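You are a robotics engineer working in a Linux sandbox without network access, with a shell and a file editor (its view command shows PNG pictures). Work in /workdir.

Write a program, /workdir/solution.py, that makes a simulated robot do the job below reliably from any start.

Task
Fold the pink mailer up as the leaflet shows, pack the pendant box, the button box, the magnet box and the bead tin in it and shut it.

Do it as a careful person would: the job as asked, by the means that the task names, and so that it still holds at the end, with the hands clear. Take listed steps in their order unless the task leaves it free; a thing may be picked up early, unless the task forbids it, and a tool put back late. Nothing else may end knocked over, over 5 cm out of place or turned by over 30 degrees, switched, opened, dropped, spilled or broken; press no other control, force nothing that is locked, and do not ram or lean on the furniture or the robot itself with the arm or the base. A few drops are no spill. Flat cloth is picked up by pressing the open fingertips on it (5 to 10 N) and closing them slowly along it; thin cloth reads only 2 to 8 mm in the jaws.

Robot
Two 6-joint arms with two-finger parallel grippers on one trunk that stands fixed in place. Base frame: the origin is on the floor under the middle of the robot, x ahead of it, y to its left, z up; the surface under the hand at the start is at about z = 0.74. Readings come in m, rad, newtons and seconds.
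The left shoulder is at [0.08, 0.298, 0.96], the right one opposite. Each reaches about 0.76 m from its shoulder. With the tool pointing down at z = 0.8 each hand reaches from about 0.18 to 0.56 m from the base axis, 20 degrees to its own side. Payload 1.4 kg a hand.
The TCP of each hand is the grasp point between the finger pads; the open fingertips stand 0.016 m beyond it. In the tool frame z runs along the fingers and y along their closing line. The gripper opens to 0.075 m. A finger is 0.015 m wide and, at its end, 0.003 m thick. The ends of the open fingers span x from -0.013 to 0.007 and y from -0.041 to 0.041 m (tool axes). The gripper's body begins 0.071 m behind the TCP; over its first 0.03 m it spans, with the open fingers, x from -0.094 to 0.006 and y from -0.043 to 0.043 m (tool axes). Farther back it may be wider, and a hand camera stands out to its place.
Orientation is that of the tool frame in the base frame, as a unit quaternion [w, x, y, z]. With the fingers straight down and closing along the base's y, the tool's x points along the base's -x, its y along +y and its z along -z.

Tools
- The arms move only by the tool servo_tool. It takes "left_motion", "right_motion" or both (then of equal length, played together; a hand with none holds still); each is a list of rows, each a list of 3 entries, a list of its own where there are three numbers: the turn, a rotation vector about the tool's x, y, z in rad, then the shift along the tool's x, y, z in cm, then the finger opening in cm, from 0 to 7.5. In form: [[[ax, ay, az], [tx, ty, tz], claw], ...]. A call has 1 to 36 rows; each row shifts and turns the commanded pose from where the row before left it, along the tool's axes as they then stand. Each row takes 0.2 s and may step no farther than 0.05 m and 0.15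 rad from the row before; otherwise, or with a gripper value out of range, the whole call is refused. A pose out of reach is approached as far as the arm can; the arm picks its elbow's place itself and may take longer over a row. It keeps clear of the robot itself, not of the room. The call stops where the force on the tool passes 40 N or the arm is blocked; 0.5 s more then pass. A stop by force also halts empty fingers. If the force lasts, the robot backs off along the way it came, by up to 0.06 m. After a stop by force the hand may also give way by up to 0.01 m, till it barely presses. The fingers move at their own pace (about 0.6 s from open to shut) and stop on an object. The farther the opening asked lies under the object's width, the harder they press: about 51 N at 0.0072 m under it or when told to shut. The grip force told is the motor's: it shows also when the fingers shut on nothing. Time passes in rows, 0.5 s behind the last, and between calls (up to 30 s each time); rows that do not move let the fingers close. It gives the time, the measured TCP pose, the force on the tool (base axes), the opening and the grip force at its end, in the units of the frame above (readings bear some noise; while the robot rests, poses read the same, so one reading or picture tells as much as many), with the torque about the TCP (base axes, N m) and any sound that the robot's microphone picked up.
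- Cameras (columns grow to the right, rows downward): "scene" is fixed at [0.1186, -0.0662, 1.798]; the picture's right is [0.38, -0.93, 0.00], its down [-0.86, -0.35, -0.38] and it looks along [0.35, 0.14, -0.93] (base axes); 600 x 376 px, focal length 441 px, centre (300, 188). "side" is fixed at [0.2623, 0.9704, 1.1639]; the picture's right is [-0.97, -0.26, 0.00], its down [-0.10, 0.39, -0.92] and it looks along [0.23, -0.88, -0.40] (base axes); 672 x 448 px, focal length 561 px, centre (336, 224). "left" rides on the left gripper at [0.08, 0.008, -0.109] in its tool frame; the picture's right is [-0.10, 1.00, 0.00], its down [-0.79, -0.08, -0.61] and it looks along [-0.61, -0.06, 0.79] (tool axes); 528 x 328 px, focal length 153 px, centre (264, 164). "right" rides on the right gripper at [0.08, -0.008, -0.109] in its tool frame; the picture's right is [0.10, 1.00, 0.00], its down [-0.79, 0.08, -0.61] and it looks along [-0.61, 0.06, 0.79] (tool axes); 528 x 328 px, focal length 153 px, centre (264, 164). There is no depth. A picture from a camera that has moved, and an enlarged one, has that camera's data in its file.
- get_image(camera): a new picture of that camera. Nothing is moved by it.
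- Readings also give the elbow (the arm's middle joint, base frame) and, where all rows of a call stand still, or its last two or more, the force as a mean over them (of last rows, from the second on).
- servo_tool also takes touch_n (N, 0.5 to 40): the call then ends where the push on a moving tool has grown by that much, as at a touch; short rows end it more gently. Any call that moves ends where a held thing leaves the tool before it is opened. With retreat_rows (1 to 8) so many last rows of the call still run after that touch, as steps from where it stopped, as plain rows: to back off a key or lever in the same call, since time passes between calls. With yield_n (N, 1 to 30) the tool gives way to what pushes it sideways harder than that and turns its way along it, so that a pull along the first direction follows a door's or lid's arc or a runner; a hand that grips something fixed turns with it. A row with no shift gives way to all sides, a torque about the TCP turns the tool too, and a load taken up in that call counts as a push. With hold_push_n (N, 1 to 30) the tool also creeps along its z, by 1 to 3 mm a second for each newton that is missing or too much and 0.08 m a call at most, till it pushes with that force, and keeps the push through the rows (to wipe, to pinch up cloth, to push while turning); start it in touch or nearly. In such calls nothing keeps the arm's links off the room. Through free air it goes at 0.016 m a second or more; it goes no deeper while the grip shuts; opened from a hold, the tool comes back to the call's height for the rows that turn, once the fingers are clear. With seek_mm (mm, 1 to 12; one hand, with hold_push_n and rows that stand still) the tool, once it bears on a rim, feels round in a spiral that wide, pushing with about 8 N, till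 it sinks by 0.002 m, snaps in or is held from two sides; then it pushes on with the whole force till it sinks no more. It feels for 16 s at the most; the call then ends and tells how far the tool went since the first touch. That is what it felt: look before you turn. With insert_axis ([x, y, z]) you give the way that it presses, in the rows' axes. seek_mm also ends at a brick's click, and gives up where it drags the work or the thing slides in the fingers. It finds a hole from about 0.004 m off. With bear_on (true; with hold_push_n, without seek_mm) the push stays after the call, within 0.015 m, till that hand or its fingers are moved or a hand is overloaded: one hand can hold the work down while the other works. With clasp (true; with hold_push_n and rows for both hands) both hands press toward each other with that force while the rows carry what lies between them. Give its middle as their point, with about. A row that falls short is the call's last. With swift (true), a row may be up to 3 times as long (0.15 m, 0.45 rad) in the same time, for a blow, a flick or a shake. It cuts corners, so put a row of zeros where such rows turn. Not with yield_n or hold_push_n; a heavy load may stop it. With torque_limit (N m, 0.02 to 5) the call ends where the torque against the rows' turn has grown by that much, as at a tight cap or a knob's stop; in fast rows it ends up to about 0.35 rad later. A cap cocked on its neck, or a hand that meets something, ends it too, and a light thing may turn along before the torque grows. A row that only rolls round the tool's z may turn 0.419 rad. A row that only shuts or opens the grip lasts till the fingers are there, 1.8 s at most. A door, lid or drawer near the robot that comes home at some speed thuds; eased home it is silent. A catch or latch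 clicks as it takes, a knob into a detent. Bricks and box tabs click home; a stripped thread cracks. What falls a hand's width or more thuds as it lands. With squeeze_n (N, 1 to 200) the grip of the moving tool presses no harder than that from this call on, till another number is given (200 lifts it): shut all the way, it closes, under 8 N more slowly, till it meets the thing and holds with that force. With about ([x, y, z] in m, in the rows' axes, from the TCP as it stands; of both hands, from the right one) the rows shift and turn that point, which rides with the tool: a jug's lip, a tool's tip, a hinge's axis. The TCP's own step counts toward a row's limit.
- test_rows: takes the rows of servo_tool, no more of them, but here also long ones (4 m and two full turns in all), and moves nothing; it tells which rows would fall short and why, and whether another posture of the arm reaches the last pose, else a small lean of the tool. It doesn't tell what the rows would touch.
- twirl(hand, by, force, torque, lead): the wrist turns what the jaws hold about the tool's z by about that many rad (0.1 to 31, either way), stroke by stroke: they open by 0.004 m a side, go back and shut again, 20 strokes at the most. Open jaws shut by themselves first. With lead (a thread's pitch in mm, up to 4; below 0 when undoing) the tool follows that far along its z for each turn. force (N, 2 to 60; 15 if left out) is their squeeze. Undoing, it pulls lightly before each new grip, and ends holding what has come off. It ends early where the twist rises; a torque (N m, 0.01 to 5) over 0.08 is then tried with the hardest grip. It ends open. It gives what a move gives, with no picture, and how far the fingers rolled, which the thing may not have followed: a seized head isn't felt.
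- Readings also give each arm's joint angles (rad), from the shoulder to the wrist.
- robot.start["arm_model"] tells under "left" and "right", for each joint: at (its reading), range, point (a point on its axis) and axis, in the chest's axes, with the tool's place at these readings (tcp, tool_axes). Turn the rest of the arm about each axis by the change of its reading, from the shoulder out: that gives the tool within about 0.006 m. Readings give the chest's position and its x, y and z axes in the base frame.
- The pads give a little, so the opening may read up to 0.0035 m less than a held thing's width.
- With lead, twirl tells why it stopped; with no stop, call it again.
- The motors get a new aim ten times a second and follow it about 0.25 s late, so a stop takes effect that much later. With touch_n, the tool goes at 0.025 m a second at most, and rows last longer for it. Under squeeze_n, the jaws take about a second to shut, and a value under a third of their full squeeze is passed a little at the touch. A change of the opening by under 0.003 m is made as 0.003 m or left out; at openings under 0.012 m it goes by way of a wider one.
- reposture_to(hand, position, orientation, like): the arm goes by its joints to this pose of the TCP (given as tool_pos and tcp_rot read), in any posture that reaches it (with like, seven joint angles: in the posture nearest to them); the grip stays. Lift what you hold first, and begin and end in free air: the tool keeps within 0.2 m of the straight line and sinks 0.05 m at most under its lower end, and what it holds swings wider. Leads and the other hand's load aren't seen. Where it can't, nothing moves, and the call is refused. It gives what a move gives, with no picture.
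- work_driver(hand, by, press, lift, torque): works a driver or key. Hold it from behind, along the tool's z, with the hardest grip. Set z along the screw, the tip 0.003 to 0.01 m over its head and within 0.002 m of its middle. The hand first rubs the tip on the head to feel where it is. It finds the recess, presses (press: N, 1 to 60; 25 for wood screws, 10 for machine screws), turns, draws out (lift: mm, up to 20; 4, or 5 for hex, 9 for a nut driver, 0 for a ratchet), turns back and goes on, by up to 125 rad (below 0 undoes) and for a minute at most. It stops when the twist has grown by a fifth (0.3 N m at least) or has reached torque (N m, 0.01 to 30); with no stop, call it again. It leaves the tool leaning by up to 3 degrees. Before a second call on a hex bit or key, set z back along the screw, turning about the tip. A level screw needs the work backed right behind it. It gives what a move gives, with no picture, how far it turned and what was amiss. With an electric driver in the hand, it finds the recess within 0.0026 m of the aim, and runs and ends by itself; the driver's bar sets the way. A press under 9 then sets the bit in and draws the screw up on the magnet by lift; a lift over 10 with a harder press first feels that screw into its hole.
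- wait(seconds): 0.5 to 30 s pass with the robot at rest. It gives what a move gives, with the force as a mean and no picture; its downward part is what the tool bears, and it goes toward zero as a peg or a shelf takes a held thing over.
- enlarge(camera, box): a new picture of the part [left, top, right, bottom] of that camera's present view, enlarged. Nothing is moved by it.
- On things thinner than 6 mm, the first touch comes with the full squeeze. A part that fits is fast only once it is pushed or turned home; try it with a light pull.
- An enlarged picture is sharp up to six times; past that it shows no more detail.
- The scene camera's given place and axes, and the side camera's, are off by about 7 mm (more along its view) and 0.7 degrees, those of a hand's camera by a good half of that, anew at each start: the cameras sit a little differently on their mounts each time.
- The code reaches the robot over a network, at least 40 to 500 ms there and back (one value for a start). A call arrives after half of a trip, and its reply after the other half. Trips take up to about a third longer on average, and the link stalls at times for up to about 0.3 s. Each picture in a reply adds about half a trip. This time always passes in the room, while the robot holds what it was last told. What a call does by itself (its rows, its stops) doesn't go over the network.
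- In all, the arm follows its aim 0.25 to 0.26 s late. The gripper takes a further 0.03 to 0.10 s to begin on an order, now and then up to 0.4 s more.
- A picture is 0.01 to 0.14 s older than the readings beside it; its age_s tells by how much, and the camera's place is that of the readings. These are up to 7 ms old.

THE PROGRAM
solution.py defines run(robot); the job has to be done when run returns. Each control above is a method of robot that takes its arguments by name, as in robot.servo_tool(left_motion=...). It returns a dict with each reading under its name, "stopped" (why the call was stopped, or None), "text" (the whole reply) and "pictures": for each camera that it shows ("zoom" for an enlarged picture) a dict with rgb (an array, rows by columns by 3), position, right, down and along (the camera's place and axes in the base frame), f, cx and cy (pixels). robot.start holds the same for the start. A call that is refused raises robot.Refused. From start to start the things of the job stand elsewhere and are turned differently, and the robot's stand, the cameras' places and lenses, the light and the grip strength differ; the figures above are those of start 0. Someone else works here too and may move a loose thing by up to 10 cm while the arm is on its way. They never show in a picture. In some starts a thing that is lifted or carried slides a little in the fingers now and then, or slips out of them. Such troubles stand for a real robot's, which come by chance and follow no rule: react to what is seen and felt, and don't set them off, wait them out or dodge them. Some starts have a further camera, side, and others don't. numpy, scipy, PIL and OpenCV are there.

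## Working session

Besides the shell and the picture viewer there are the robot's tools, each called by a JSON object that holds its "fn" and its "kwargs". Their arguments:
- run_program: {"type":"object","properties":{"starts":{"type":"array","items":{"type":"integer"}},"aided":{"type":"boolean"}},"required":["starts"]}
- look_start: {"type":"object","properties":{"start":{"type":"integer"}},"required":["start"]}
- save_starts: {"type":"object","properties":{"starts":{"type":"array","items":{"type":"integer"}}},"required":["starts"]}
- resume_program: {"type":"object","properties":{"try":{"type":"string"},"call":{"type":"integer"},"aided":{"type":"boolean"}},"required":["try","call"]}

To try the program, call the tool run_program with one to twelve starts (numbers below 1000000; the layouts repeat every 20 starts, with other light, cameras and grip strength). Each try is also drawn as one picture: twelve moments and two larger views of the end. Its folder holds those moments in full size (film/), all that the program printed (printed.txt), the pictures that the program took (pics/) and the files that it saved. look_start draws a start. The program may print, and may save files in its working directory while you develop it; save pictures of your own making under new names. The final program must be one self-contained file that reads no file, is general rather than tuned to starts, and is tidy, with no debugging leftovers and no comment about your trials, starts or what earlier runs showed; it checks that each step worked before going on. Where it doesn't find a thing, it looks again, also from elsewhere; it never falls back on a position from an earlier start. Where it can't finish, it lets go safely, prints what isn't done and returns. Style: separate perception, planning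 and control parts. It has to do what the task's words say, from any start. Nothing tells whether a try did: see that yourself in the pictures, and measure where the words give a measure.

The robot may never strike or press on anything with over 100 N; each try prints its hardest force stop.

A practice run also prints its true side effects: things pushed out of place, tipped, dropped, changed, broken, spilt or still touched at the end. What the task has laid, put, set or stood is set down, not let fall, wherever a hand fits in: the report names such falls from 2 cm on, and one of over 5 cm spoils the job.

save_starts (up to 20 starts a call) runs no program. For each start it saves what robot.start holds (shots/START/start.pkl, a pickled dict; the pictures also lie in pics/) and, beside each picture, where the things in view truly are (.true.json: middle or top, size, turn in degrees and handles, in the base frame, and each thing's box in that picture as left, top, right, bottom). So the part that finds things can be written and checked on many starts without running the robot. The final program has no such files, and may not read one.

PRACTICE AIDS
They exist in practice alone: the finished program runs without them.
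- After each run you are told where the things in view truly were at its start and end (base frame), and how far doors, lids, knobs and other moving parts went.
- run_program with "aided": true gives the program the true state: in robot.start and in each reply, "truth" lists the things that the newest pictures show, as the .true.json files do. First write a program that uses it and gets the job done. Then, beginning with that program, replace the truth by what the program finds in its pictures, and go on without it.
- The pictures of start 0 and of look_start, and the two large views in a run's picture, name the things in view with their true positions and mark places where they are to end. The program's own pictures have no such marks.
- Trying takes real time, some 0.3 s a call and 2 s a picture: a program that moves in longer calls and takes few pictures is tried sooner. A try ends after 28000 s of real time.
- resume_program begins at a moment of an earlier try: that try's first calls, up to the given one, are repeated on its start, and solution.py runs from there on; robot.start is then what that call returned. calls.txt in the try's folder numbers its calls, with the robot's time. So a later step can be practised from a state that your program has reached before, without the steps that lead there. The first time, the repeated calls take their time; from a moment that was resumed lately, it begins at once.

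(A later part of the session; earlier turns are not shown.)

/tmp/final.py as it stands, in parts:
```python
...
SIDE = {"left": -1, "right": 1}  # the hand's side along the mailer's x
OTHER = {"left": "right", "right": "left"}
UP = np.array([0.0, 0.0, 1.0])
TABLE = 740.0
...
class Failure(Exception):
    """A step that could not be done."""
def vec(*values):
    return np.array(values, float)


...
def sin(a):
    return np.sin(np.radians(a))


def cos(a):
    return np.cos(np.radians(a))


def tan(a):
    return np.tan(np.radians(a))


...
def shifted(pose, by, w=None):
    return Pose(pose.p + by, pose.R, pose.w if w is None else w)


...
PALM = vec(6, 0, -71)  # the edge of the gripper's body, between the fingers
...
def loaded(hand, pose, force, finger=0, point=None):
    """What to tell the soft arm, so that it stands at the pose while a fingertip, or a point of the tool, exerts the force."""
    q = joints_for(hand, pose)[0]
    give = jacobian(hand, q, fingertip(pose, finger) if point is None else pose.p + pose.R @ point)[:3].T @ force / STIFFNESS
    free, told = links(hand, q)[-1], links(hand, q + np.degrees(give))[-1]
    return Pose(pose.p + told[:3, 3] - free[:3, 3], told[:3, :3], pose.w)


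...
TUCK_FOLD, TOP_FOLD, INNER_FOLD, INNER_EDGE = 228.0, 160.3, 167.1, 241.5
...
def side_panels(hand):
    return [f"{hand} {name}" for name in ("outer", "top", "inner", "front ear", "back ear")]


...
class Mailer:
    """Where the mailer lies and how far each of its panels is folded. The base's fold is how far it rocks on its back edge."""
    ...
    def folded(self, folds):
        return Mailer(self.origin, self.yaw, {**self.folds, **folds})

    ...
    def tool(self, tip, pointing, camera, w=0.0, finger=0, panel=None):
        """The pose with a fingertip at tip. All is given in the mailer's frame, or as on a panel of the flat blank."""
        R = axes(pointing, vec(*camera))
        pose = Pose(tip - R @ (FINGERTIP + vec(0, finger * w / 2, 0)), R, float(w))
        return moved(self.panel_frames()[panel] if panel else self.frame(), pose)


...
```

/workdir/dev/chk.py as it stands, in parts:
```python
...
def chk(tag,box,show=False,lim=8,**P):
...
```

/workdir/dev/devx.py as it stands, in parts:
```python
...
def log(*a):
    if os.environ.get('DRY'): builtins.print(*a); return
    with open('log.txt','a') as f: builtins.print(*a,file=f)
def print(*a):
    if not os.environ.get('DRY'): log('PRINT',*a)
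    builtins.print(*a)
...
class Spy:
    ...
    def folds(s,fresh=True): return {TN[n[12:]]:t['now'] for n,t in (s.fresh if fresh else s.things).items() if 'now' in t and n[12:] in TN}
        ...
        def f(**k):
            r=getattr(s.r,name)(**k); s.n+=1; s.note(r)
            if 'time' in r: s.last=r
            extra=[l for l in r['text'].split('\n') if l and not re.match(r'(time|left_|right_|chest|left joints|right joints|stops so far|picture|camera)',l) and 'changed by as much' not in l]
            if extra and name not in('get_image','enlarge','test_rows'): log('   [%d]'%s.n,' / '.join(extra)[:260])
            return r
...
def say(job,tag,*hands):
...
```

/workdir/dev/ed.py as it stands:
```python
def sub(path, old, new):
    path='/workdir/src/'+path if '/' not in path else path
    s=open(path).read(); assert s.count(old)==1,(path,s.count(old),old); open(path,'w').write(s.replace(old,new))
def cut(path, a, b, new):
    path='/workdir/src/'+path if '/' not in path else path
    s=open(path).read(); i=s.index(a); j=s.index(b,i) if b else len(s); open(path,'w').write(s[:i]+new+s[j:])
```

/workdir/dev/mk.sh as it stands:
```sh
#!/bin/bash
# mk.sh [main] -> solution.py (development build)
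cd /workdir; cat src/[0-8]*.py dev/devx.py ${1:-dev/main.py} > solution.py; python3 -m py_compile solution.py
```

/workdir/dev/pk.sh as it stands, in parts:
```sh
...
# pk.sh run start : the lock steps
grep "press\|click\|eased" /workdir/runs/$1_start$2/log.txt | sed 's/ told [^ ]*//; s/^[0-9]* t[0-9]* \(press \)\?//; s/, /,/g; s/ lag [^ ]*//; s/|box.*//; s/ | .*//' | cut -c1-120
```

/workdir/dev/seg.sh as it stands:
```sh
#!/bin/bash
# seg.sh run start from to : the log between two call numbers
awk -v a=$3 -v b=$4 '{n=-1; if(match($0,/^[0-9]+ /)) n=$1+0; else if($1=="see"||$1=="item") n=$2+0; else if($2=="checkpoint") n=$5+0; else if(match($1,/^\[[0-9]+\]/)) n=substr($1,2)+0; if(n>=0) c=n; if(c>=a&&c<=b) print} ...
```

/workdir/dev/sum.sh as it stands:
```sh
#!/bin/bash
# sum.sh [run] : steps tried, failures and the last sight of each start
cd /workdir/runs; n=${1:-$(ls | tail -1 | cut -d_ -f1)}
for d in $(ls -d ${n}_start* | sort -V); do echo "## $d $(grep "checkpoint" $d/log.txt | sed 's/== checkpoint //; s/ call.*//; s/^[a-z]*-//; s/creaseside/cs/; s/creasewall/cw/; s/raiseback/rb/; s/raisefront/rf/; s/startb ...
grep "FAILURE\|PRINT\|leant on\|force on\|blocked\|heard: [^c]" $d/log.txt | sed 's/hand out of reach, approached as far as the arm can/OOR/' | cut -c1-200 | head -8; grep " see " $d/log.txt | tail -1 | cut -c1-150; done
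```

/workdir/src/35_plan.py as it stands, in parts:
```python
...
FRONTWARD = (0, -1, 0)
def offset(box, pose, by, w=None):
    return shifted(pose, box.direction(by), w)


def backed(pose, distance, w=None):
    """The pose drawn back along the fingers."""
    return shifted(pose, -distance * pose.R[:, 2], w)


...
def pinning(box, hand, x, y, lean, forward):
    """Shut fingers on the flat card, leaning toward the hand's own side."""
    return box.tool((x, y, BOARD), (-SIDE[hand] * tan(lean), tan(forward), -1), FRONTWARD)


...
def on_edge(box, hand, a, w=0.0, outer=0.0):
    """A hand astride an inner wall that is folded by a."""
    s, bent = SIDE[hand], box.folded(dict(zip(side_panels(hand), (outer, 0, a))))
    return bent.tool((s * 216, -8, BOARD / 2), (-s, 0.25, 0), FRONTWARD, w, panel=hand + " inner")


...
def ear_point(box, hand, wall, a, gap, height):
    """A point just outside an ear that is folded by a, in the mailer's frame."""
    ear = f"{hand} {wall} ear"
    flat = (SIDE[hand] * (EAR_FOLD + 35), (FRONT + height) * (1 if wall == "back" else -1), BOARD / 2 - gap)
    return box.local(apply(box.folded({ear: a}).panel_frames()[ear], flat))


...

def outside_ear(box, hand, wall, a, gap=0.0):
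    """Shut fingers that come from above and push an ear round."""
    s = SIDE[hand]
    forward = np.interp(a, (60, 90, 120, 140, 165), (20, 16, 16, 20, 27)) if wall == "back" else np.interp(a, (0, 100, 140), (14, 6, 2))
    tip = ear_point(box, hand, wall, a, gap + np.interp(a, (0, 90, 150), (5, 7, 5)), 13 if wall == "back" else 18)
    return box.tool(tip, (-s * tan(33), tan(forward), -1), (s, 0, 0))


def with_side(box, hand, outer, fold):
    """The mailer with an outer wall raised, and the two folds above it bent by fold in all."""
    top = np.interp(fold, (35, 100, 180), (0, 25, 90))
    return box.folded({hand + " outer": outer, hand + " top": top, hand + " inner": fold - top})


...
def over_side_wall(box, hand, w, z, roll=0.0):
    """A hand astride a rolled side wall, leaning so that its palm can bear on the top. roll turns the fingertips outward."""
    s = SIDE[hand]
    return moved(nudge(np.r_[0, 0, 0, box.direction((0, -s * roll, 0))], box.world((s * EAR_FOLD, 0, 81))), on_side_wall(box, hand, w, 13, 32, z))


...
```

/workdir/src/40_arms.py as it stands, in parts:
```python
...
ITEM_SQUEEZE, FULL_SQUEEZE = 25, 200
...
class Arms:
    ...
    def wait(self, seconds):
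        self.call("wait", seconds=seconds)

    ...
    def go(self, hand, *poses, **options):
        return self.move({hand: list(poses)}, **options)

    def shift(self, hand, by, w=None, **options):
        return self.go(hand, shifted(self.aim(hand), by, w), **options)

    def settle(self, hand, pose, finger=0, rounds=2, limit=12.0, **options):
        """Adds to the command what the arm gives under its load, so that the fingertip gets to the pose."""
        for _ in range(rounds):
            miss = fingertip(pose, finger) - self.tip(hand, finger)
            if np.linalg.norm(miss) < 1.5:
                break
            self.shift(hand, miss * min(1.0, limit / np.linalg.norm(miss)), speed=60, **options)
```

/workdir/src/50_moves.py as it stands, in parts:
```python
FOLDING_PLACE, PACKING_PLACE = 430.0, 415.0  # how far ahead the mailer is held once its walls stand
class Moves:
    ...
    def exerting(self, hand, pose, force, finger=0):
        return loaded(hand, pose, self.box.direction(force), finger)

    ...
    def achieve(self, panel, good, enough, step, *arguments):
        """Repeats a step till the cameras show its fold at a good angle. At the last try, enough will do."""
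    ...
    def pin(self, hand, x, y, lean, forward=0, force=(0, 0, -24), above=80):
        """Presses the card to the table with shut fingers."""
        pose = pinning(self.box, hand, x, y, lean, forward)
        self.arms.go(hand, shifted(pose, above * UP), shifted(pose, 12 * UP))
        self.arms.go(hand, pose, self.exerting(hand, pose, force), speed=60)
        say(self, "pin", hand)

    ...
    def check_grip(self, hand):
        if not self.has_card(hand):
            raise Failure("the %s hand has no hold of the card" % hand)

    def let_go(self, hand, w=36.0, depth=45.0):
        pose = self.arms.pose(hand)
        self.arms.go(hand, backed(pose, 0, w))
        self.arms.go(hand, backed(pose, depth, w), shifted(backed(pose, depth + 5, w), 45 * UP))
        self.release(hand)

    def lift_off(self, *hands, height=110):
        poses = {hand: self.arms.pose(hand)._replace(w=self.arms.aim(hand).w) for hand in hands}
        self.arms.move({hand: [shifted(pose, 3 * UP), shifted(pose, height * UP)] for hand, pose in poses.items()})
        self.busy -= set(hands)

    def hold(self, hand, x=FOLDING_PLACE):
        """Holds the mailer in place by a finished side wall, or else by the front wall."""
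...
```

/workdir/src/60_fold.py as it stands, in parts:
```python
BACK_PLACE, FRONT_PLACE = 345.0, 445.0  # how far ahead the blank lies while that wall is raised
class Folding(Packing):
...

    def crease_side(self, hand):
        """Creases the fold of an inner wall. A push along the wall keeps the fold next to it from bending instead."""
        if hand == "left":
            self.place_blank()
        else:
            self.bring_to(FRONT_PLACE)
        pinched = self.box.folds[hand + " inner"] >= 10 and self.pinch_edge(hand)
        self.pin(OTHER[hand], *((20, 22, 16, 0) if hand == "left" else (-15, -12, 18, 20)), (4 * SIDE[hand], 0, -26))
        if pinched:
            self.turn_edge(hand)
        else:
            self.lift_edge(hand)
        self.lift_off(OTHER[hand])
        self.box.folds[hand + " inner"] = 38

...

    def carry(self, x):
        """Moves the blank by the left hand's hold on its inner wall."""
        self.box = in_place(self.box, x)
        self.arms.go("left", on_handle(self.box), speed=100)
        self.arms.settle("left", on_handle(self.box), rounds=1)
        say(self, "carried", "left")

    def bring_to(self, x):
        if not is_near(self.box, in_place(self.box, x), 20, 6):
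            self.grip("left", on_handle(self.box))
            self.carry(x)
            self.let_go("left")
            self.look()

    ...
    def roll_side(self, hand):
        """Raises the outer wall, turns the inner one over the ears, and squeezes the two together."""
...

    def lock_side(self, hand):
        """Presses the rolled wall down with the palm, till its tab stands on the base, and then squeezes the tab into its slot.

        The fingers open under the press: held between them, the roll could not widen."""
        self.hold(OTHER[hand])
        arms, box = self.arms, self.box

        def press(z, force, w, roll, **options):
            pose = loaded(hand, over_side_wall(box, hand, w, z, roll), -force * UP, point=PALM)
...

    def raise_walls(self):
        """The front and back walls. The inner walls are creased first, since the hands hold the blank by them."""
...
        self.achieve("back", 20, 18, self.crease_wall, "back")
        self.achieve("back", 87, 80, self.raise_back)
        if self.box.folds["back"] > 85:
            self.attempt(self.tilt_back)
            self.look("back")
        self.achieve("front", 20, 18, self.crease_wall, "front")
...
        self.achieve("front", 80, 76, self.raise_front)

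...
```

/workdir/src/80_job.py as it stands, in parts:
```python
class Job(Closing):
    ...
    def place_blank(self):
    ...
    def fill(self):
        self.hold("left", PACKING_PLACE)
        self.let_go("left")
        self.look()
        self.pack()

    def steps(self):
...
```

```bash
cd /workdir; dev/sum.sh; cat > dev/locks3.py <<'E'
import re,glob,sys
for d in sorted(sum([glob.glob('runs/%s_start*'%r) for r in sys.argv[1:]],[])):
    o=None
    for l in open(d+'/log.txt'):
        m=re.match(r'\d+ t\d+ (rolled|press \(.*?\)|press waited|pressed home|eased) \|(\w) (\S+) lag (\S+) F (\S+)(?: w(\d+))?.* T([\d.]+) tab ([\d.]+)',l)
        if m:
            if m.group(1)=='rolled': o='%s %s'%(d[5:].replace('_start','/'),m.group(2))
            elif m.group(1)=='eased': print(o,'= %s'%m.group(7)); o=None
            elif o and not re.match(r'press \((20|14|9, \d+, 0, 1)',m.group(1)): o+=' w%s:%.0f/%.1f'%(m.group(6),float(m.group(7)),float(m.group(8)))
        if 'click' in l and o: o+=' *'
        if 'Drawing back' in l and o: print(o,'FAILED'); o=None
E
python3 dev/locks3.py 084
```

```text
## 084_start18 place cs119 cw143 rb164 tb182 cw192 cs212 rf232 sbe250 fe269 fe281 co296 rbw306 lk312 sbe335 fe354 fe366 fe384 fe405 co423 lk433 pack fw568 fw578 ft590 sl602 end 
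   [374] stopped in row 3 (right hand): the force on the tool passed its limit at 43 N (the readings are from after the stop); the commanded pose is now the measured one
PRINT Drawing back: a move was stopped: stopped in row 3 (right hand): the force on the tool passed its limit at 43 N (the readings are from after the stop); the commanded pose is now the measured one
   [395] stopped in row 3 (right hand): the force on the tool passed its limit at 44 N (the readings are from after the stop); the commanded pose is now the measured one
PRINT Drawing back: a move was stopped: stopped in row 3 (right hand): the force on the tool passed its limit at 44 N (the readings are from after the stop); the commanded pose is now the measured one
   see 621 (417,0,-93.0) sc 0.90 miss [-0.2  1.3] 0.3 LID=90/92 LT=90/83 LI=90/96
## 084_start19 place cs150 cw174 rb196 tb214 cw224 cs243 rf263 sbe281 fe299 fe311 co326 lk336 sbe359 fe378 fe389 co404 lk414 pack fw528 fw538 ft550 sl561 end 
   see 580 (405,1,-90.6) sc 0.92 miss [-0.8 -0. ] 0.1 LID=86/92
## 084_start39 place cs164 cw188 rb210 tb228 cw238 cs258 rf278 sbe296 fe314 fe327 co341 rbw351 lk357 sbe378 fe399 fe411 fe429 fe450 co468 lk478 pack fw592 fw602 ft614 sl626 end 
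   [365] stopped in row 3 (left hand): the force on the tool passed its limit at 44 N (the readings are from after the stop); the commanded pose is now the measured one
   [419] stopped in row 3 (right hand): the force on the tool passed its limit at 44 N (the readings are from after the stop); the commanded pose is now the measured one
PRINT Drawing back: a move was stopped: stopped in row 3 (right hand): the force on the tool passed its limit at 44 N (the readings are from after the stop); the commanded pose is now the measured one
   [440] stopped in row 2 (right hand): the force on the tool passed its limit at 44 N (the readings are from after the stop); the commanded pose is now the measured one
PRINT Drawing back: a move was stopped: stopped in row 2 (right hand): the force on the tool passed its limit at 44 N (the readings are from after the stop); the commanded pose is now the measured one
   see 645 (412,3,-90.2) sc 0.90 miss [ 0.6 -1. ] -0.1 LID=87/92
## 084_start45 place cs106 cw130 rb152 tb170 cw180 cs200 rf220 sbe238 fe256 fe268 co283 rbw293 lk299 sbe322 fe341 fe353 fe371 co389 lk399 pack fw511 fw521 ft533 sl545 end 
   [361] stopped in row 3 (right hand): the force on the tool passed its limit at 44 N (the readings are from after the stop); the commanded pose is now the measured one
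PRINT Drawing back: a move was stopped: stopped in row 3 (right hand): the force on the tool passed its limit at 44 N (the readings are from after the stop); the commanded pose is now the measured one
   see 564 (414,0,-90.8) sc 0.91 miss [ 0.9 -0.9] -0.1 LID=91/92
## 084_start46 place cs130 cw154 rb176 tb194 cw204 cs224 rf244 sbe262 fe281 fe293 co307 rbw317 lk323 sbe349 fe369 fe384 co399 lk409 pack fw526 fw536 ft548 sl560 end 
   [331] stopped in row 3 (left hand): the force on the tool passed its limit at 43 N (the readings are from after the stop); the commanded pose is now the measured one
   [422] stopped in row 5 (right hand): the force on the tool passed its limit at 44 N (the readings are from after the stop); the commanded pose is now the measured one
   [424] stopped in row 4 (right hand): the force on the tool passed its limit at 42 N (the readings are from after the stop); the commanded pose is now the measured one
   see 579 (420,5,-88.1) sc 0.91 miss [-0.8 -0.2] 0.3 LID=90/92
## 084_start47 place cs140 cw164 rb186 tb204 cw214 cs234 rf254 sbe272 fe291 fe303 co318 rbw328 lk334 sbe357 fe376 fe388 fe406 co424 lk434 pack fw562 fw572 ft584 sl596 end 
   [396] stopped in row 3 (right hand): the force on the tool passed its limit at 44 N (the readings are from after the stop); the commanded pose is now the measured one
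PRINT Drawing back: a move was stopped: stopped in row 3 (right hand): the force on the tool passed its limit at 44 N (the readings are from after the stop); the commanded pose is now the measured one
   see 615 (412,1,-89.2) sc 0.89 miss [ 0.5 -1.1] -0.2 LID=91/92
## 084_start49 place cs116 cw140 rb161 tb179 cw189 cs209 rf229 sbe247 fe266 fe277 co292 rbw302 lk308 sbe331 fe350 fe362 co377 lk387 pack fw499 fw509 ft521 sl532 end 
   see 551 (409,1,-92.2) sc 0.93 miss [ 1.5 -0.4] 0.3 LID=89/92
## 084_start50 place cs152 cw176 rb198 tb216 cw226 cs246 cs265 rf281 sbe299 fe318 fe331 co346 rbw356 lk362 sbe384 fe405 fe417 co431 lk441 pack fw555 fw565 ft577 sl590 end 
   see 609 (409,0,-91.4) sc 0.88 miss [0.4 1.1] -0.0 LID=88/92
## 084_start56 place cs122 cw146 rb168 tb186 cw196 cs216 rf236 sbe254 fe272 fe284 co299 rbw309 lk315 sbe338 fe357 fe369 co383 lk393 pack fw506 fw516 ft528 sl541 end 
   see 560 (404,1,-91.4) sc 0.92 miss [-0.5 -1. ] 0.5 LID=90/92
## 084_start61 place cs99 cw123 rb145 tb163 cw173 cs193 rf213 sbe231 fe249 fe261 co274 rbw284 lk290 sbe313 fe332 fe343 fe354 fe372 co390 lk400 pack fw511 fw521 ft533 sl544 end 
   [362] stopped in row 3 (right hand): the force on the tool passed its limit at 44 N (the readings are from after the stop); the commanded pose is now the measured one
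PRINT Drawing back: a move was stopped: stopped in row 3 (right hand): the force on the tool passed its limit at 44 N (the readings are from after the stop); the commanded pose is now the measured one
   see 563 (415,1,-89.5) sc 0.90 miss [ 0.5 -1. ] -0.1 LID=88/92
084/18 l w17:71/71.0 w9:72/76.8 * w10:86/76.8 w13:94/76.1 w16:95/75.7 w16:95/75.7 = 94.6
084/18 r w18:72/68.7 w13:70/71.8 w10:71/76.9 * w14:88/76.5 w17:93/75.7 w17:93/75.7 = 92.9
084/19 l w17:72/69.7 w9:70/76.9 w10:76/76.9 * w13:94/76.9 w16:94/75.6 w16:94/75.6 = 94.2
084/19 r w17:70/75.3 w9:74/76.9 w10:77/77.0 * w13:95/76.6 w16:95/76.4 w16:95/76.4 = 94.8
084/39 l w16:73/68.3 * w9:83/77.0 w9:86/77.0 w13:94/75.6 w15:94/75.6 w15:94/75.6 = 94.5
084/39 r w18:72/69.8 w10:70/75.2 w10:75/76.9 * w13:88/76.8 w16:94/75.6 w16:94/75.7 = 94.4
084/45 l w17:70/71.9 w9:73/76.8 * w10:82/76.9 w13:87/75.7 w16:94/75.6 w16:94/75.6 = 94.5
084/45 r w18:72/68.7 w14:71/70.5 w14:69/72.2 * w13:91/76.7 w16:95/76.8 w16:95/76.8 = 94.5
084/46 l w20:82/59.6 w14:72/70.1 w13:69/72.3 w14:69/73.0 w9:76/76.9 * w10:90/76.9 w14:95/75.6 w16:95/75.6 w17:95/75.6 = 94.9
084/46 r w17:72/69.6 w12:70/73.2 w12:69/74.0 w14:69/74.4 w9:72/76.9 * w10:80/76.8 w13:95/76.8 w16:95/76.8 w16:95/76.5 = 94.5
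084/47 l w17:71/71.8 w9:71/76.9 w10:76/76.9 * w13:87/75.7 w16:94/75.7 w16:94/75.7 = 93.7
084/47 r w17:72/69.4 w9:72/76.9 w10:76/76.9 * w13:95/76.8 w16:95/76.7 w16:95/76.7 = 94.4
084/49 l w17:71/70.1 w9:70/76.8 w10:74/76.9 * w13:95/76.8 w15:95/76.7 w16:95/76.6 = 94.2
084/49 r w17:72/69.4 w9:71/77.0 w10:74/76.9 * w13:91/76.7 w16:95/76.7 w16:95/76.6 = 94.5
084/50 l w16:70/74.9 w9:73/76.8 w10:76/76.9 * w13:95/76.7 w16:95/76.6 w16:95/76.6 = 94.8
084/50 r w17:70/74.1 w9:71/76.9 w10:76/76.9 * w13:85/75.6 w15:93/75.7 w16:93/75.7 = 92.6
084/56 l w18:70/71.1 w9:71/76.9 w10:75/76.9 * w13:85/75.6 w15:93/75.6 w15:93/75.7 = 92.7
084/56 r w18:72/69.1 w9:73/76.8 * w10:84/76.8 w14:95/76.8 w16:95/76.7 w16:94/75.6 = 94.3
084/61 l w18:72/69.0 w13:70/72.1 w10:73/76.8 * w13:95/75.6 w16:95/75.7 w16:95/75.7 = 94.7
084/61 r w17:72/69.7 w9:72/76.9 * w11:82/76.9 w13:92/76.4 w16:95/75.7 w16:95/75.7 = 94.6
```

```bash
cd /workdir && dev/seg.sh 084 61 354 390 150 | grep -v withdrew; dev/seg.sh 084 49 362 377 150;  grep -n "LT=" runs/084_start18/log.txt | sed 's/ lag [^ ]*//; s/ told [^ ]*//' | tail -14 | cut -c1-170
```

```text
   see 354 (437,7,-91.0) sc 0.80 miss [-0.5 -0.9] 0.4 LT=90/94 RBE=99/98
== foldear354
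356 t600 pushed to 8 f1.3 |r 113,-48,23 lag 0,5,1 F 0,-2,0 | RFE=9 RBE=98
357 t601 pushed to 32 f1.4 |r 112,-40,22 lag 0,7,1 F 0,-4,1 |box -1,2,3 +1 t1 | RFE=21
358 t602 pushed to 55 f2.0 |r 106,-31,21 lag -4,9,3 F 2,-4,2 |box -1,3,3 +2 t1 | RFE=53
359 t604 pushed to 79 f2.3 |r 94,-23,22 lag -6,8,3 F 4,-3,0 |box -2,4,3 +2 t1 | RFE=85
360 t605 pushed to 102 f4.4 |r 93,-25,20 lag -16,9,4 F 13,-4,9 |box -3,5,3 +3 t1 | 
361 t606 pushed to 126 f6.0 |r 92,-30,20 lag -32,1,4 F 22,3,15 |box -3,5,3 +2 t1 | RFE=91
   [362] stopped in row 3 (right hand): the force on the tool passed its limit at 44 N (the readings are from after the stop)
PRINT Drawing back: a move was stopped: stopped in row 3 (right hand): the force on the tool passed its limit at 44 N (the readings are from after the
   see 372 (447,27,-87.2) sc 0.69 miss [-0. -1.] 0.6 RFE=49/48
== foldear372
374 t628 gripped |l -77,11,38 lag -3,1,0 F 1,1,0 w9 |box 2,-1,2 -0 t0 | LI=90
   w 8.7
   see 378 (429,-1,-91.0) sc 0.74 miss [-0.4 -1. ] 0.4 
380 t636 pushed to 73 f1.2 |r 89,-21,20 lag 5,6,3 F 4,-2,4 |box -2,2,2 +1 t1 | RFE=87
381 t638 pushed to 99 f1.2 |r 81,-18,18 lag 0,3,3 F 5,0,1 |box -2,2,2 +1 t1 | RFE=131
382 t639 pushed to 124 f1.0 |r 48,-19,23 lag 9,-2,-3 F 1,-1,0 |box -1,0,2 +0 t1 | RFE=152
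383 t640 pushed to 150 f1.0 |r 42,-26,22 lag 8,-7,-3 F 1,4,2 | RFE=164
386 t647 dwelt |r 53,-32,18 lag 14,-5,-3 F -1,2,1 |l -76,9,38 lag -1,2,0 F -1,-1,2 w9 |box 2,-3,2 -1 t0 | RFE=168 FW=88
   see 390 (428,1,-92.2) sc 0.79 miss [ 0.2 -0.8] 0.5 RFE=99/100
== checkpoint rside
== creaseouter390
   see 362 (436,9,-91.1) sc 0.83 miss [ 1.2 -0.8] 0.2 RBE=96/95
== foldear362
364 t529 pushed to 8 f1.4 |r 115,-48,22 lag 0,6,2 F 0,-4,0 |box 2,0,2 +0 t0 | RFE=9 RBE=95
365 t530 pushed to 31 f1.5 |r 113,-39,21 lag -1,6,2 F 2,-4,1 |box 0,2,2 +1 t1 | RFE=25
366 t531 pushed to 55 f2.0 |r 106,-31,21 lag -4,9,3 F 2,-4,0 |box 0,3,3 +2 t1 | RFE=54
367 t532 pushed to 79 f2.5 |r 95,-22,21 lag -7,8,3 F 5,-5,2 |box 0,4,3 +2 t1 | RFE=86
368 t533 pushed to 102 f4.6 |r 93,-23,20 lag -17,7,4 F 13,-3,8 |box -1,5,3 +3 t1 | RFE=93
369 t534 pushed to 126 f2.3 |r 47,-23,24 lag -3,-3,-1 F 2,-1,2 | LI=88 RFE=156 LT=93 FW=91
370 t535 pushed to 150 f1.7 |r 45,-31,23 lag 3,-8,-3 F 2,3,2 |box 1,-1,2 -1 t0 | RFE=166
373 t541 dwelt |r 53,-32,20 lag 4,-6,-2 F 1,1,1 |l -74,10,36 lag 2,2,2 F -1,-2,1 w9 |box 4,-3,2 -1 t0 | FW=89
   see 377 (434,9,-91.8) sc 0.78 miss [ 1.2 -0.5] -0.1 RFE=99/98
== checkpoint rside
== creaseouter377
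218:377 t615 withdrew |r 124,-33,135 F 1,-3,-1 |box -2,6,3 +3 t1 | LI=90 LT=91
232:396 t645 withdrew |r 95,-35,16 F 5,0,2 |box -8,2,3 +2 t1 | LI=91 LT=89 RFE=85
233:397 t646 withdrew |r 117,-36,77 F 1,0,0 |box -3,4,3 +3 t1 | LI=93 LT=88 RFE=55
245:415 t673 pushed to 126 f1.0 |r 40,-20,24 F 2,-1,1 |box -2,1,2 +0 t0 | LI=94 RFE=155 LT=86
248:   see 423 (426,0,-92.1) sc 0.76 miss [-0.4  0.3] 0.4 LT=90/86 LI=90/95 RFE=99/97
255:   see 433 (426,-1,-91.8) sc 0.74 miss [-0.5  0.9] 0.1 LT=90/85 LI=90/95 RO=43/43
271:   see 454 (427,-1,-91.5) sc 0.71 miss [-0.3  0.1] 0.8 LT=90/85 LI=90/96
273:   see 460 (426,-1,-91.5) sc 0.70 miss [-0.3  0.5] 0.8 LT=90/84 LI=90/96
276:470 t760 down |l -490,-74,6 F 0,0,0 w75 |box 0,1,1 +1 t0 | LI=96 LT=84
327:   see 568 (427,-1,-92.0) sc 0.68 miss [-0.2  1.5] 0.3 LT=90/84 LI=90/96
334:   see 578 (424,2,-92.1) sc 0.83 miss [-0.   0.2] 0.3 TK=4/-0 LT=90/83 LI=90/96 RW=93/92
341:   see 590 (419,1,-91.9) sc 0.77 miss [-0.6  0.1] 0.2 LW=93/94 LT=90/83 LI=90/96
345:   see 602 (419,3,-91.5) sc 0.80 miss [1.3 1.2] 0.8 TK=53/54 LT=90/83 LI=90/96
361:   see 621 (417,0,-93.0) sc 0.90 miss [-0.2  1.3] 0.3 LID=90/92 LT=90/83 LI=90/96
```

```bash
cd /workdir && cat > dev/ears.py <<'E'
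import re,glob,pickle,sys
for d in sorted(sum([glob.glob('runs/%s_start*'%r) for r in sys.argv[1:]],[])):
    L=open(d+'/log.txt').read().split('== checkpoint ')
    o=d[5:].replace('_start','/')
    for seg in L:
        m=re.match(r'[lr]ears-foldear(\d+)',seg)
        if m:
            F=[max(abs(int(x)) for x in f.split(',')) for f in re.findall(r'pushed to .* F (\S+)',seg)]
            e=re.findall(r'([LR][BF]E)=(\d+)/(\d+)',seg.split('see')[-1]); bw=re.findall(r'BW=(\d+)',seg)
            o+=' %s:%d(%s%s)'%(e[0][0][:2] if e else '?',max(F or [0]),e[0][2] if e else '',' bw'+bw[-1] if bw and e and e[0][0]=='LBE' else '')
    print(o)
E
python3 dev/ears.py 084; dev/seg.sh 084 46 130 154 140; dev/seg.sh 084 50 246 281 140 | grep -v withdrew
```

```text
084/18 LB:3(92 bw79) LF:5(98) RB:2(90) RF:23(55) RF:27(55) RF:13(97)
084/19 LB:2(94 bw86) LF:5(98) RB:2(89) RF:10(99)
084/39 LB:2(90 bw77) LF:4(98) RB:2(88) RF:25(51) RF:29(52) RF:6(98)
084/45 LB:2(89 bw79) LF:4(95) RB:2(87) RF:27(49) RF:15(95)
084/46 LB:3(93 bw80) LF:4(97) RB:3(96) RF:11(96)
084/47 LB:3(93 bw78) LF:4(98) RB:3(88) RF:27(47) RF:4(100)
084/49 LB:2(92 bw78) LF:4(95) RB:3(95) RF:13(98)
084/50 LB:2(91 bw77) LF:4(99) RB:3(90) RF:9(99)
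084/56 LB:2(91 bw76) LF:4(98) RB:3(90) RF:19(96)
084/61 LB:2(94 bw81) LF:4(97) RB:3(84) RB:2(98) RF:22(48) RF:5(100)
   see 130 (339,-3,-88.8) sc 0.83 
== checkpoint walls
== creaseside130
   see 134 (339,-4,-88.8) sc 0.81 
136 t187 pin |r 23,16,-1 lag 8,9,-15 F 7,0,32 | 
138 t191 table 2.0 |l -250,22,1 lag -2,3,-4 F 0,3,14 w50 | 
139 t193 edge |l -237,22,2 lag 21,6,3 F -9,0,4 w51 | 
140 t195 lift 30 |l -226,22,41 lag 39,11,2 F -11,0,4 w51 | LI=18 LT=13
141 t197 lift 42 |l -202,23,52 lag 10,6,1 F -1,-2,1 w50 | LI=39 LO=4
142 t198 lift 52 |l -197,25,60 lag 2,0,1 F -1,2,0 w50 | LI=31 LT=10 LO=14
143 t200 lift 62 |l -193,24,64 lag 3,-1,3 F -1,2,0 w50 | 
144 t201 lift 72 |l -184,24,69 lag 3,0,2 F -1,0,0 w50 | LI=37 LT=12
145 t202 lift 80 |l -178,23,71 lag 5,0,3 F -2,1,0 w50 | LO=17
146 t204 lift 88 |l -172,22,71 lag 7,1,3 F -1,1,1 w50 | LO=21
147 t205 lift 95 |l -164,21,72 lag 7,2,2 F -2,-1,1 w50 | LO=27
148 t209 creased |l -164,21,72 lag 7,2,2 F -2,0,0 w50 | 
   see 154 (339,-3,-88.8) sc 0.80 miss [-0.6 -0.9] 0.1 LO=6/10 LI=33/18
== creasewall154
   see 246 (440,1,-90.1) sc 0.73 miss [-0.3  0.9] -0.4 FW=33/32
== creaseside246
248 t394 pin |l -18,-21,-2 lag -23,-28,-21 F -5,0,27 | FW=32 LO=0 RFE=23
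250 t398 table 1.3 |r 252,-22,-1 lag 0,3,-3 F 0,3,12 w50 | 
251 t400 edge |r 236,-23,0 lag -21,4,3 F 8,2,4 w51 | 
252 t402 lift 30 |r 224,-23,37 lag -39,9,4 F 11,-2,4 w51 | RI=18 RT=13
253 t403 lift 42 |r 213,-23,50 lag -22,4,4 F 5,1,3 w51 | RI=33
254 t405 lift 52 |r 202,-22,58 lag -7,0,3 F 1,3,0 w50 | RI=38 RO=4
255 t406 lift 62 |r 195,-22,64 lag -5,-1,2 F 2,4,0 w50 | RI=40 RO=7
256 t407 lift 72 |r 185,-23,69 lag -5,0,1 F 1,4,-1 w50 | RI=43 RO=11
257 t408 lift 80 |r 180,-24,69 lag -7,1,3 F 2,0,0 w50 | RI=46
258 t410 lift 88 |r 170,-24,71 lag -6,1,2 F 3,-4,1 w50 | RI=56
259 t413 creased |r 170,-24,71 lag -6,1,2 F 2,1,0 w50 | 
   see 265 (439,1,-90.1) sc 0.72 miss [0.2 1.1] -0.4 RI=28/28
== creaseside265
268 t428 astride |r 220,-8,6 lag -1,2,3 F 1,2,-1 w44 | RI=28 RT=0 RO=0
269 t429 pinched |r 210,-9,26 lag 0,1,1 F -1,0,0 w2 | 
   w 2.2
271 t434 pin |l -20,-23,-2 lag -20,-26,-22 F -5,-1,28 | 
273 t439 turned |r 178,-11,48 lag 1,-8,-6 F 5,0,16 w2 |l -20,-23,-2 lag -20,-26,-22 F -5,-1,26 | RI=74
   see 281 (437,0,-90.0) sc 0.71 miss [-0.4  1.1] -0.5 RI=40/39
== raisefront281
```

```bash
cd /workdir && python3 - <<'E'
import sys; sys.path.insert(0,'dev')
from ed import sub,cut
s=open('src/35_plan.py').read()
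a=s.index('def outside_ear('); b=s.index('def with_side(')
s=s[:a]+'''def outside_ear(box, hand, wall, a, gap=0.0):
    """Shut fingers that come from above and push an ear round. They rise as they go, which lifts its corner over the slot."""
    s = SIDE[hand]
    if wall == "back":
        lean, forward, height = 33, np.interp(a, (60, 90, 120, 140, 165), (20, 16, 16, 20, 27)), np.interp(a, (60, 110), (12, 17))
    else:
        lean, forward, height = 38, np.interp(a, (0, 140), (14, -2)), np.interp(a, (30, 110), (14, 28))
    tip = ear_point(box, hand, wall, a, gap + np.interp(a, (0, 90, 150), (5, 7, 5)), height)
    return box.tool(tip, (-s * tan(lean), tan(forward), -1), (s, 0, 0))


'''+s[b:]
open('src/35_plan.py','w').write(s)

s=open('src/60_fold.py').read()
a=s.index('    def crease_side(self'); b=s.index('    def carry(self')
s=s[:a]+'''    def pin_base(self, hand):
        self.pin(hand, *((20, 22, 16, 0) if hand == "right" else (-15, -12, 18, 20)), (-4 * SIDE[hand], 0, -26))

    def lift_edge(self, hand, push=8.0, w=50.0):
        """Lifts a flat inner wall by the friction of one finger's pad against its edge, till it stays off the table."""
        arms, s, radius, edge = self.arms, SIDE[hand], 77.5, INNER_EDGE - 4
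        finger, y = -s, -22 * s
        if hand == "left":
            self.place_blank()
        else:
            self.bring_to(FRONT_PLACE)
        self.pin_base(OTHER[hand])

        def at(out, up, inward=0.0, upward=0.0, lean=10.0):
            pose = self.box.tool((s * out, y, up), (-s * tan(lean), 0, -1), FRONTWARD, w, finger)
            return self.exerting(hand, pose, (-s * inward, 0, upward), finger)

        def lifted(a):
            along, across = np.interp(a, (0, 15, 35, 45, 60), (push, 14, 14, 8, 3)), 1.8 * min(1, a / 20)
            r = np.interp(a, (38, 55), (radius, 73))
            return at(edge - radius + r * cos(a), table + r * sin(a),
                      along * cos(a) + across * sin(a), across * cos(a) - along * sin(a), np.interp(a, (0, 25, 36, 55), (10, 2, 2, 20)))

        arms.go(hand, at(INNER_EDGE + 10, 100), at(INNER_EDGE + 10, 10))
        table = 0.0
        for _ in range(4):
            arms.go(hand, at(INNER_EDGE + 9, table), at(INNER_EDGE + 9, table, 0, -7), speed=50)
            table += (arms.force(hand)[2] - 8) / 3
            say(self, "table %.1f" % table, (hand, finger))
            if arms.force(hand)[2] > 5:
                break
        arms.go(hand, at(INNER_EDGE + 7, table, 2, -2), at(edge, table, 3, -3), at(edge, table, push, -4), speed=50)
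        say(self, "edge", (hand, finger))
        arms.go(hand, at(edge, table, push, -2), *[lifted(a) for a in (2, 5, 10, 20, 30)], speed=70)
        say(self, "lift 30", (hand, finger))
        arms.go(hand, *[lifted(a) for a in (37, 42, 47, 52, 57)], speed=40)
        arms.wait(2)
        say(self, "lifted", (hand, finger))
        arms.go(hand, at(235, 65, lean=22), at(255, 75, lean=22), at(260, 130, lean=20))
        self.lift_off(OTHER[hand])
        self.box.folds[hand + " inner"] = 20

    def turn_edge(self, hand):
        """Pinches the inner wall and turns it up. The push along it keeps the next fold from bending instead."""
        arms, box, s = self.arms, self.box, SIDE[hand]
        outer, top, inner = (box.folds[name] for name in side_panels(hand)[:3])
        ready = on_edge(box, hand, max(top + inner, 30 - outer), 44, outer)
        aside = offset(box, ready, (s * 45, 0, 0))
        arms.go(hand, shifted(aside, 70 * UP), aside)
        arms.settle(hand, aside)
        arms.shift(hand, ready.p - aside.p, speed=60)
        say(self, "astride", (hand, -s))
        self.busy.add(hand)
        arms.go(hand, ready._replace(w=0.0), squeeze_n=FULL_SQUEEZE)
        self.check_grip(hand)
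        self.pin_base(OTHER[hand])
        arms.go(hand, *[self.exerting(hand, on_edge(box, hand, a), -12 * vec(s * cos(a), 0, sin(a))) for a in (32, 45, 60, 73)], speed=70)
        arms.wait(2)
        say(self, "turned", hand, OTHER[hand])
        arms.go(hand, on_edge(box, hand, 60), on_edge(box, hand, 45), speed=100)
        self.let_go(hand, depth=35)
        self.lift_off(OTHER[hand])
        box.folds.update(zip(side_panels(hand), (0, 0, 38)))

    def crease_side(self, hand):
        inner = hand + " inner"
        self.achieve(inner, 11, 7, self.lift_edge, hand)
        self.box.folds[inner] = min(self.box.folds[inner], 25)  # some of what shows may lie in the next folds
        self.achieve(inner, 30, 24, self.turn_edge, hand)

'''+s[b:]
s=s.replace('self.achieve("left inner", 28, 20, self.crease_side, "left")','self.crease_side("left")').replace('self.achieve("right inner", 28, 20, self.crease_side, "right")','self.crease_side("right")')

a=s.index('    def lock_side(self'); b=s.index('    def raise_walls(self')
s=s[:a]+'''    def press_wall(self, hand, z, force, w, roll, **options):
        """The palm bears on a rolled wall. The more the hand is rolled, the harder its inner fingertip pushes outward."""
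        pose = loaded(hand, over_side_wall(self.box, hand, w, z, roll), -force * UP, point=PALM)
        self.arms.go(hand, self.exerting(hand, pose, (SIDE[hand] * 0.7 * roll, 0, 0), SIDE[hand]), speed=40, may_stop=True, **options)
        say(self, "press %s" % ((z, force, w, roll),), hand)

    def press_home(self, hand):
        self.press_wall(hand, 9, 6, 16, 2)
        self.arms.wait(1)
        say(self, "pressed home", hand)
        self.arms.go(hand, over_side_wall(self.box, hand, 16, 13), over_side_wall(self.box, hand, 16, 22), speed=60)
        say(self, "eased", hand)

    def lock_side(self, hand):
        """Presses the rolled wall down till its tab stands on the base, squeezes the tab over its slot, and lets it sink in.

        The roll widens as it goes down, and so the fingers have to be a little open for that."""
        self.hold(OTHER[hand])
        arms, box = self.arms, self.box
        if box.folds[hand + " outer"] < 80:
            arms.heard = ""
            self.roll_side(hand)
        else:
            arms.go(hand, backed(over_side_wall(box, hand, 50, 30), 80), over_side_wall(box, hand, 50, 30))
        self.busy.add(hand)
        for squeeze, force in ((25, 7), (40, 4), (25, 12)):
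            self.press_wall(hand, 20, 0, 13, 3)
            self.press_wall(hand, 14, 0, 13, 3)
            self.press_wall(hand, 9, force, 16.5, 4)
            for _ in range(2):
                self.press_wall(hand, 9, force, 0, 1, squeeze_n=squeeze)
                arms.wait(1.5)
                say(self, "press waited", hand)
                self.press_wall(hand, 9, force, 0, 6)
                self.press_wall(hand, 9, force, 13.5, 6, squeeze_n=FULL_SQUEEZE)
                arms.wait(1)
                if "click" in arms.heard:
                    self.press_home(hand)
                    box.folds.update({name: 90.0 for name in side_panels(hand)})
                    self.locked += side_panels(hand)
                    return
        self.press_wall(hand, 22, 0, 16, 0)
        raise Failure("the tab of the %s wall did not click home" % hand)

'''+s[b:]
open('src/60_fold.py','w').write(s)
sub('src/80_job.py','''        self.hold("left", PACKING_PLACE)
        self.let_go("left")
''','''        self.hold("left", PACKING_PLACE)
        self.arms.go("left", backed(self.held, 0, 16), over_side_wall(self.box, "left", 16, 24), speed=60, may_stop=True)
        self.press_home("left")  # the hold may have drawn its tab up a little
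        self.let_go("left", depth=55)
''')
E
dev/mk.sh; cat > /tmp/c.py <<'E'
import sys; sys.path.insert(0,'/workdir/dev')
from chk import *
base={'back':88,'front':88}
for n in side_panels('left'): base[n]=90
for RI in (33,42):
    for a in (-10,30,60,85,100,112,125,138,150):
        b=Mailer((430,0,TABLE),-90).folded({**base,'right inner':RI,'right front ear':a,'right back ear':95})
        chk((RI,a),b,lim=10,right=outside_ear(b,'right','front',a))
b=Mailer((445,0,TABLE),-90).folded({'back':85,'front':30,'left inner':38,'left back ear':-22,'right back ear':-10})
for out,up,lean in ((213,50,10),(200,62,20),(235,65,22)):
    chk((out,up),b,right=b.tool((out,-22,up),(-tan(lean),0,-1),FRONTWARD,50,-1),left=pinning(b,'left',-15,-12,18,20))
E
python3 /tmp/c.py | sed 's/ R[BF]E:f[+-]=[-0-9]*//g; s/ low[0-9]*//'
```

```text
(33, -10) |r
(33, 30) |r
(33, 60) |r
(33, 85) |r
(33, 100) |r
(33, 112) |r
(33, 125) |r TF:j4=12
(33, 138) |r TF:j4=4
(33, 150) |r TF:j4=4
(42, -10) |r
(42, 30) |r
(42, 60) |r
(42, 85) |r RIW:tool=15
(42, 100) |r RIW:tool=13
(42, 112) |r RIW:tool=15
(42, 125) |r TF:j4=12
(42, 138) |r TF:j4=4
(42, 150) |r TF:j4=4
(213, 50) |r |l flow1 B:f+=-1 TF:j4=7 LLW:tool=12
(200, 62) |r |l flow1 B:f+=-1 TF:j4=7 LLW:tool=12
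(235, 65) |r |l flow1 B:f+=-1 TF:j4=7 LLW:tool=12
```

```bash
cd /workdir && ls && ls dev && cat dev/stop dev/from && wc -l src/*.py && ls runs | tail -15
```

```text
__pycache__
dev
log.txt
pics
runs
shots
solution.py
src
start0
an_or.py
c1.py
c2.py
cal.py
cal2.py
card.py
chk.py
devx.py
dry.py
e1.py
e2.py
e3.py
e4.py
ears.py
ed.py
exp1.py
final.py
fo.py
from
gen_or.py
geom.py
it.py
kin0.py
lags.py
lg.sh
lib0.py
locks.py
locks2.py
locks3.py
main.py
maps.py
mk.sh
model.py
mont.py
old_fold.py
or_in.pkl
ov.py
p1.py
pk.sh
pl.sh
rect0.npy
rect0.py
restpose.py
scan.py
seg.sh
stop
sum.sh
t1.py
t2.py
t3.py
t4.py
t5.py
ts.py
vs.py
x1.py
x2.py
x3.py
x4.py
x5.py
x6.py
end
075
    10 src/00_head.py
   279 src/10_geometry.py
   379 src/20_vision.py
    76 src/25_table.py
    94 src/30_eyes.py
   299 src/35_plan.py
   127 src/40_arms.py
   176 src/50_moves.py
   169 src/55_pack.py
   352 src/60_fold.py
   100 src/70_close.py
    63 src/80_job.py
    15 src/90_run.py
  2139 total
079_start51
080_start51
081_start51
082_start56
083_start56
084_start18
084_start19
084_start39
084_start45
084_start46
084_start47
084_start49
084_start50
084_start56
084_start61
```

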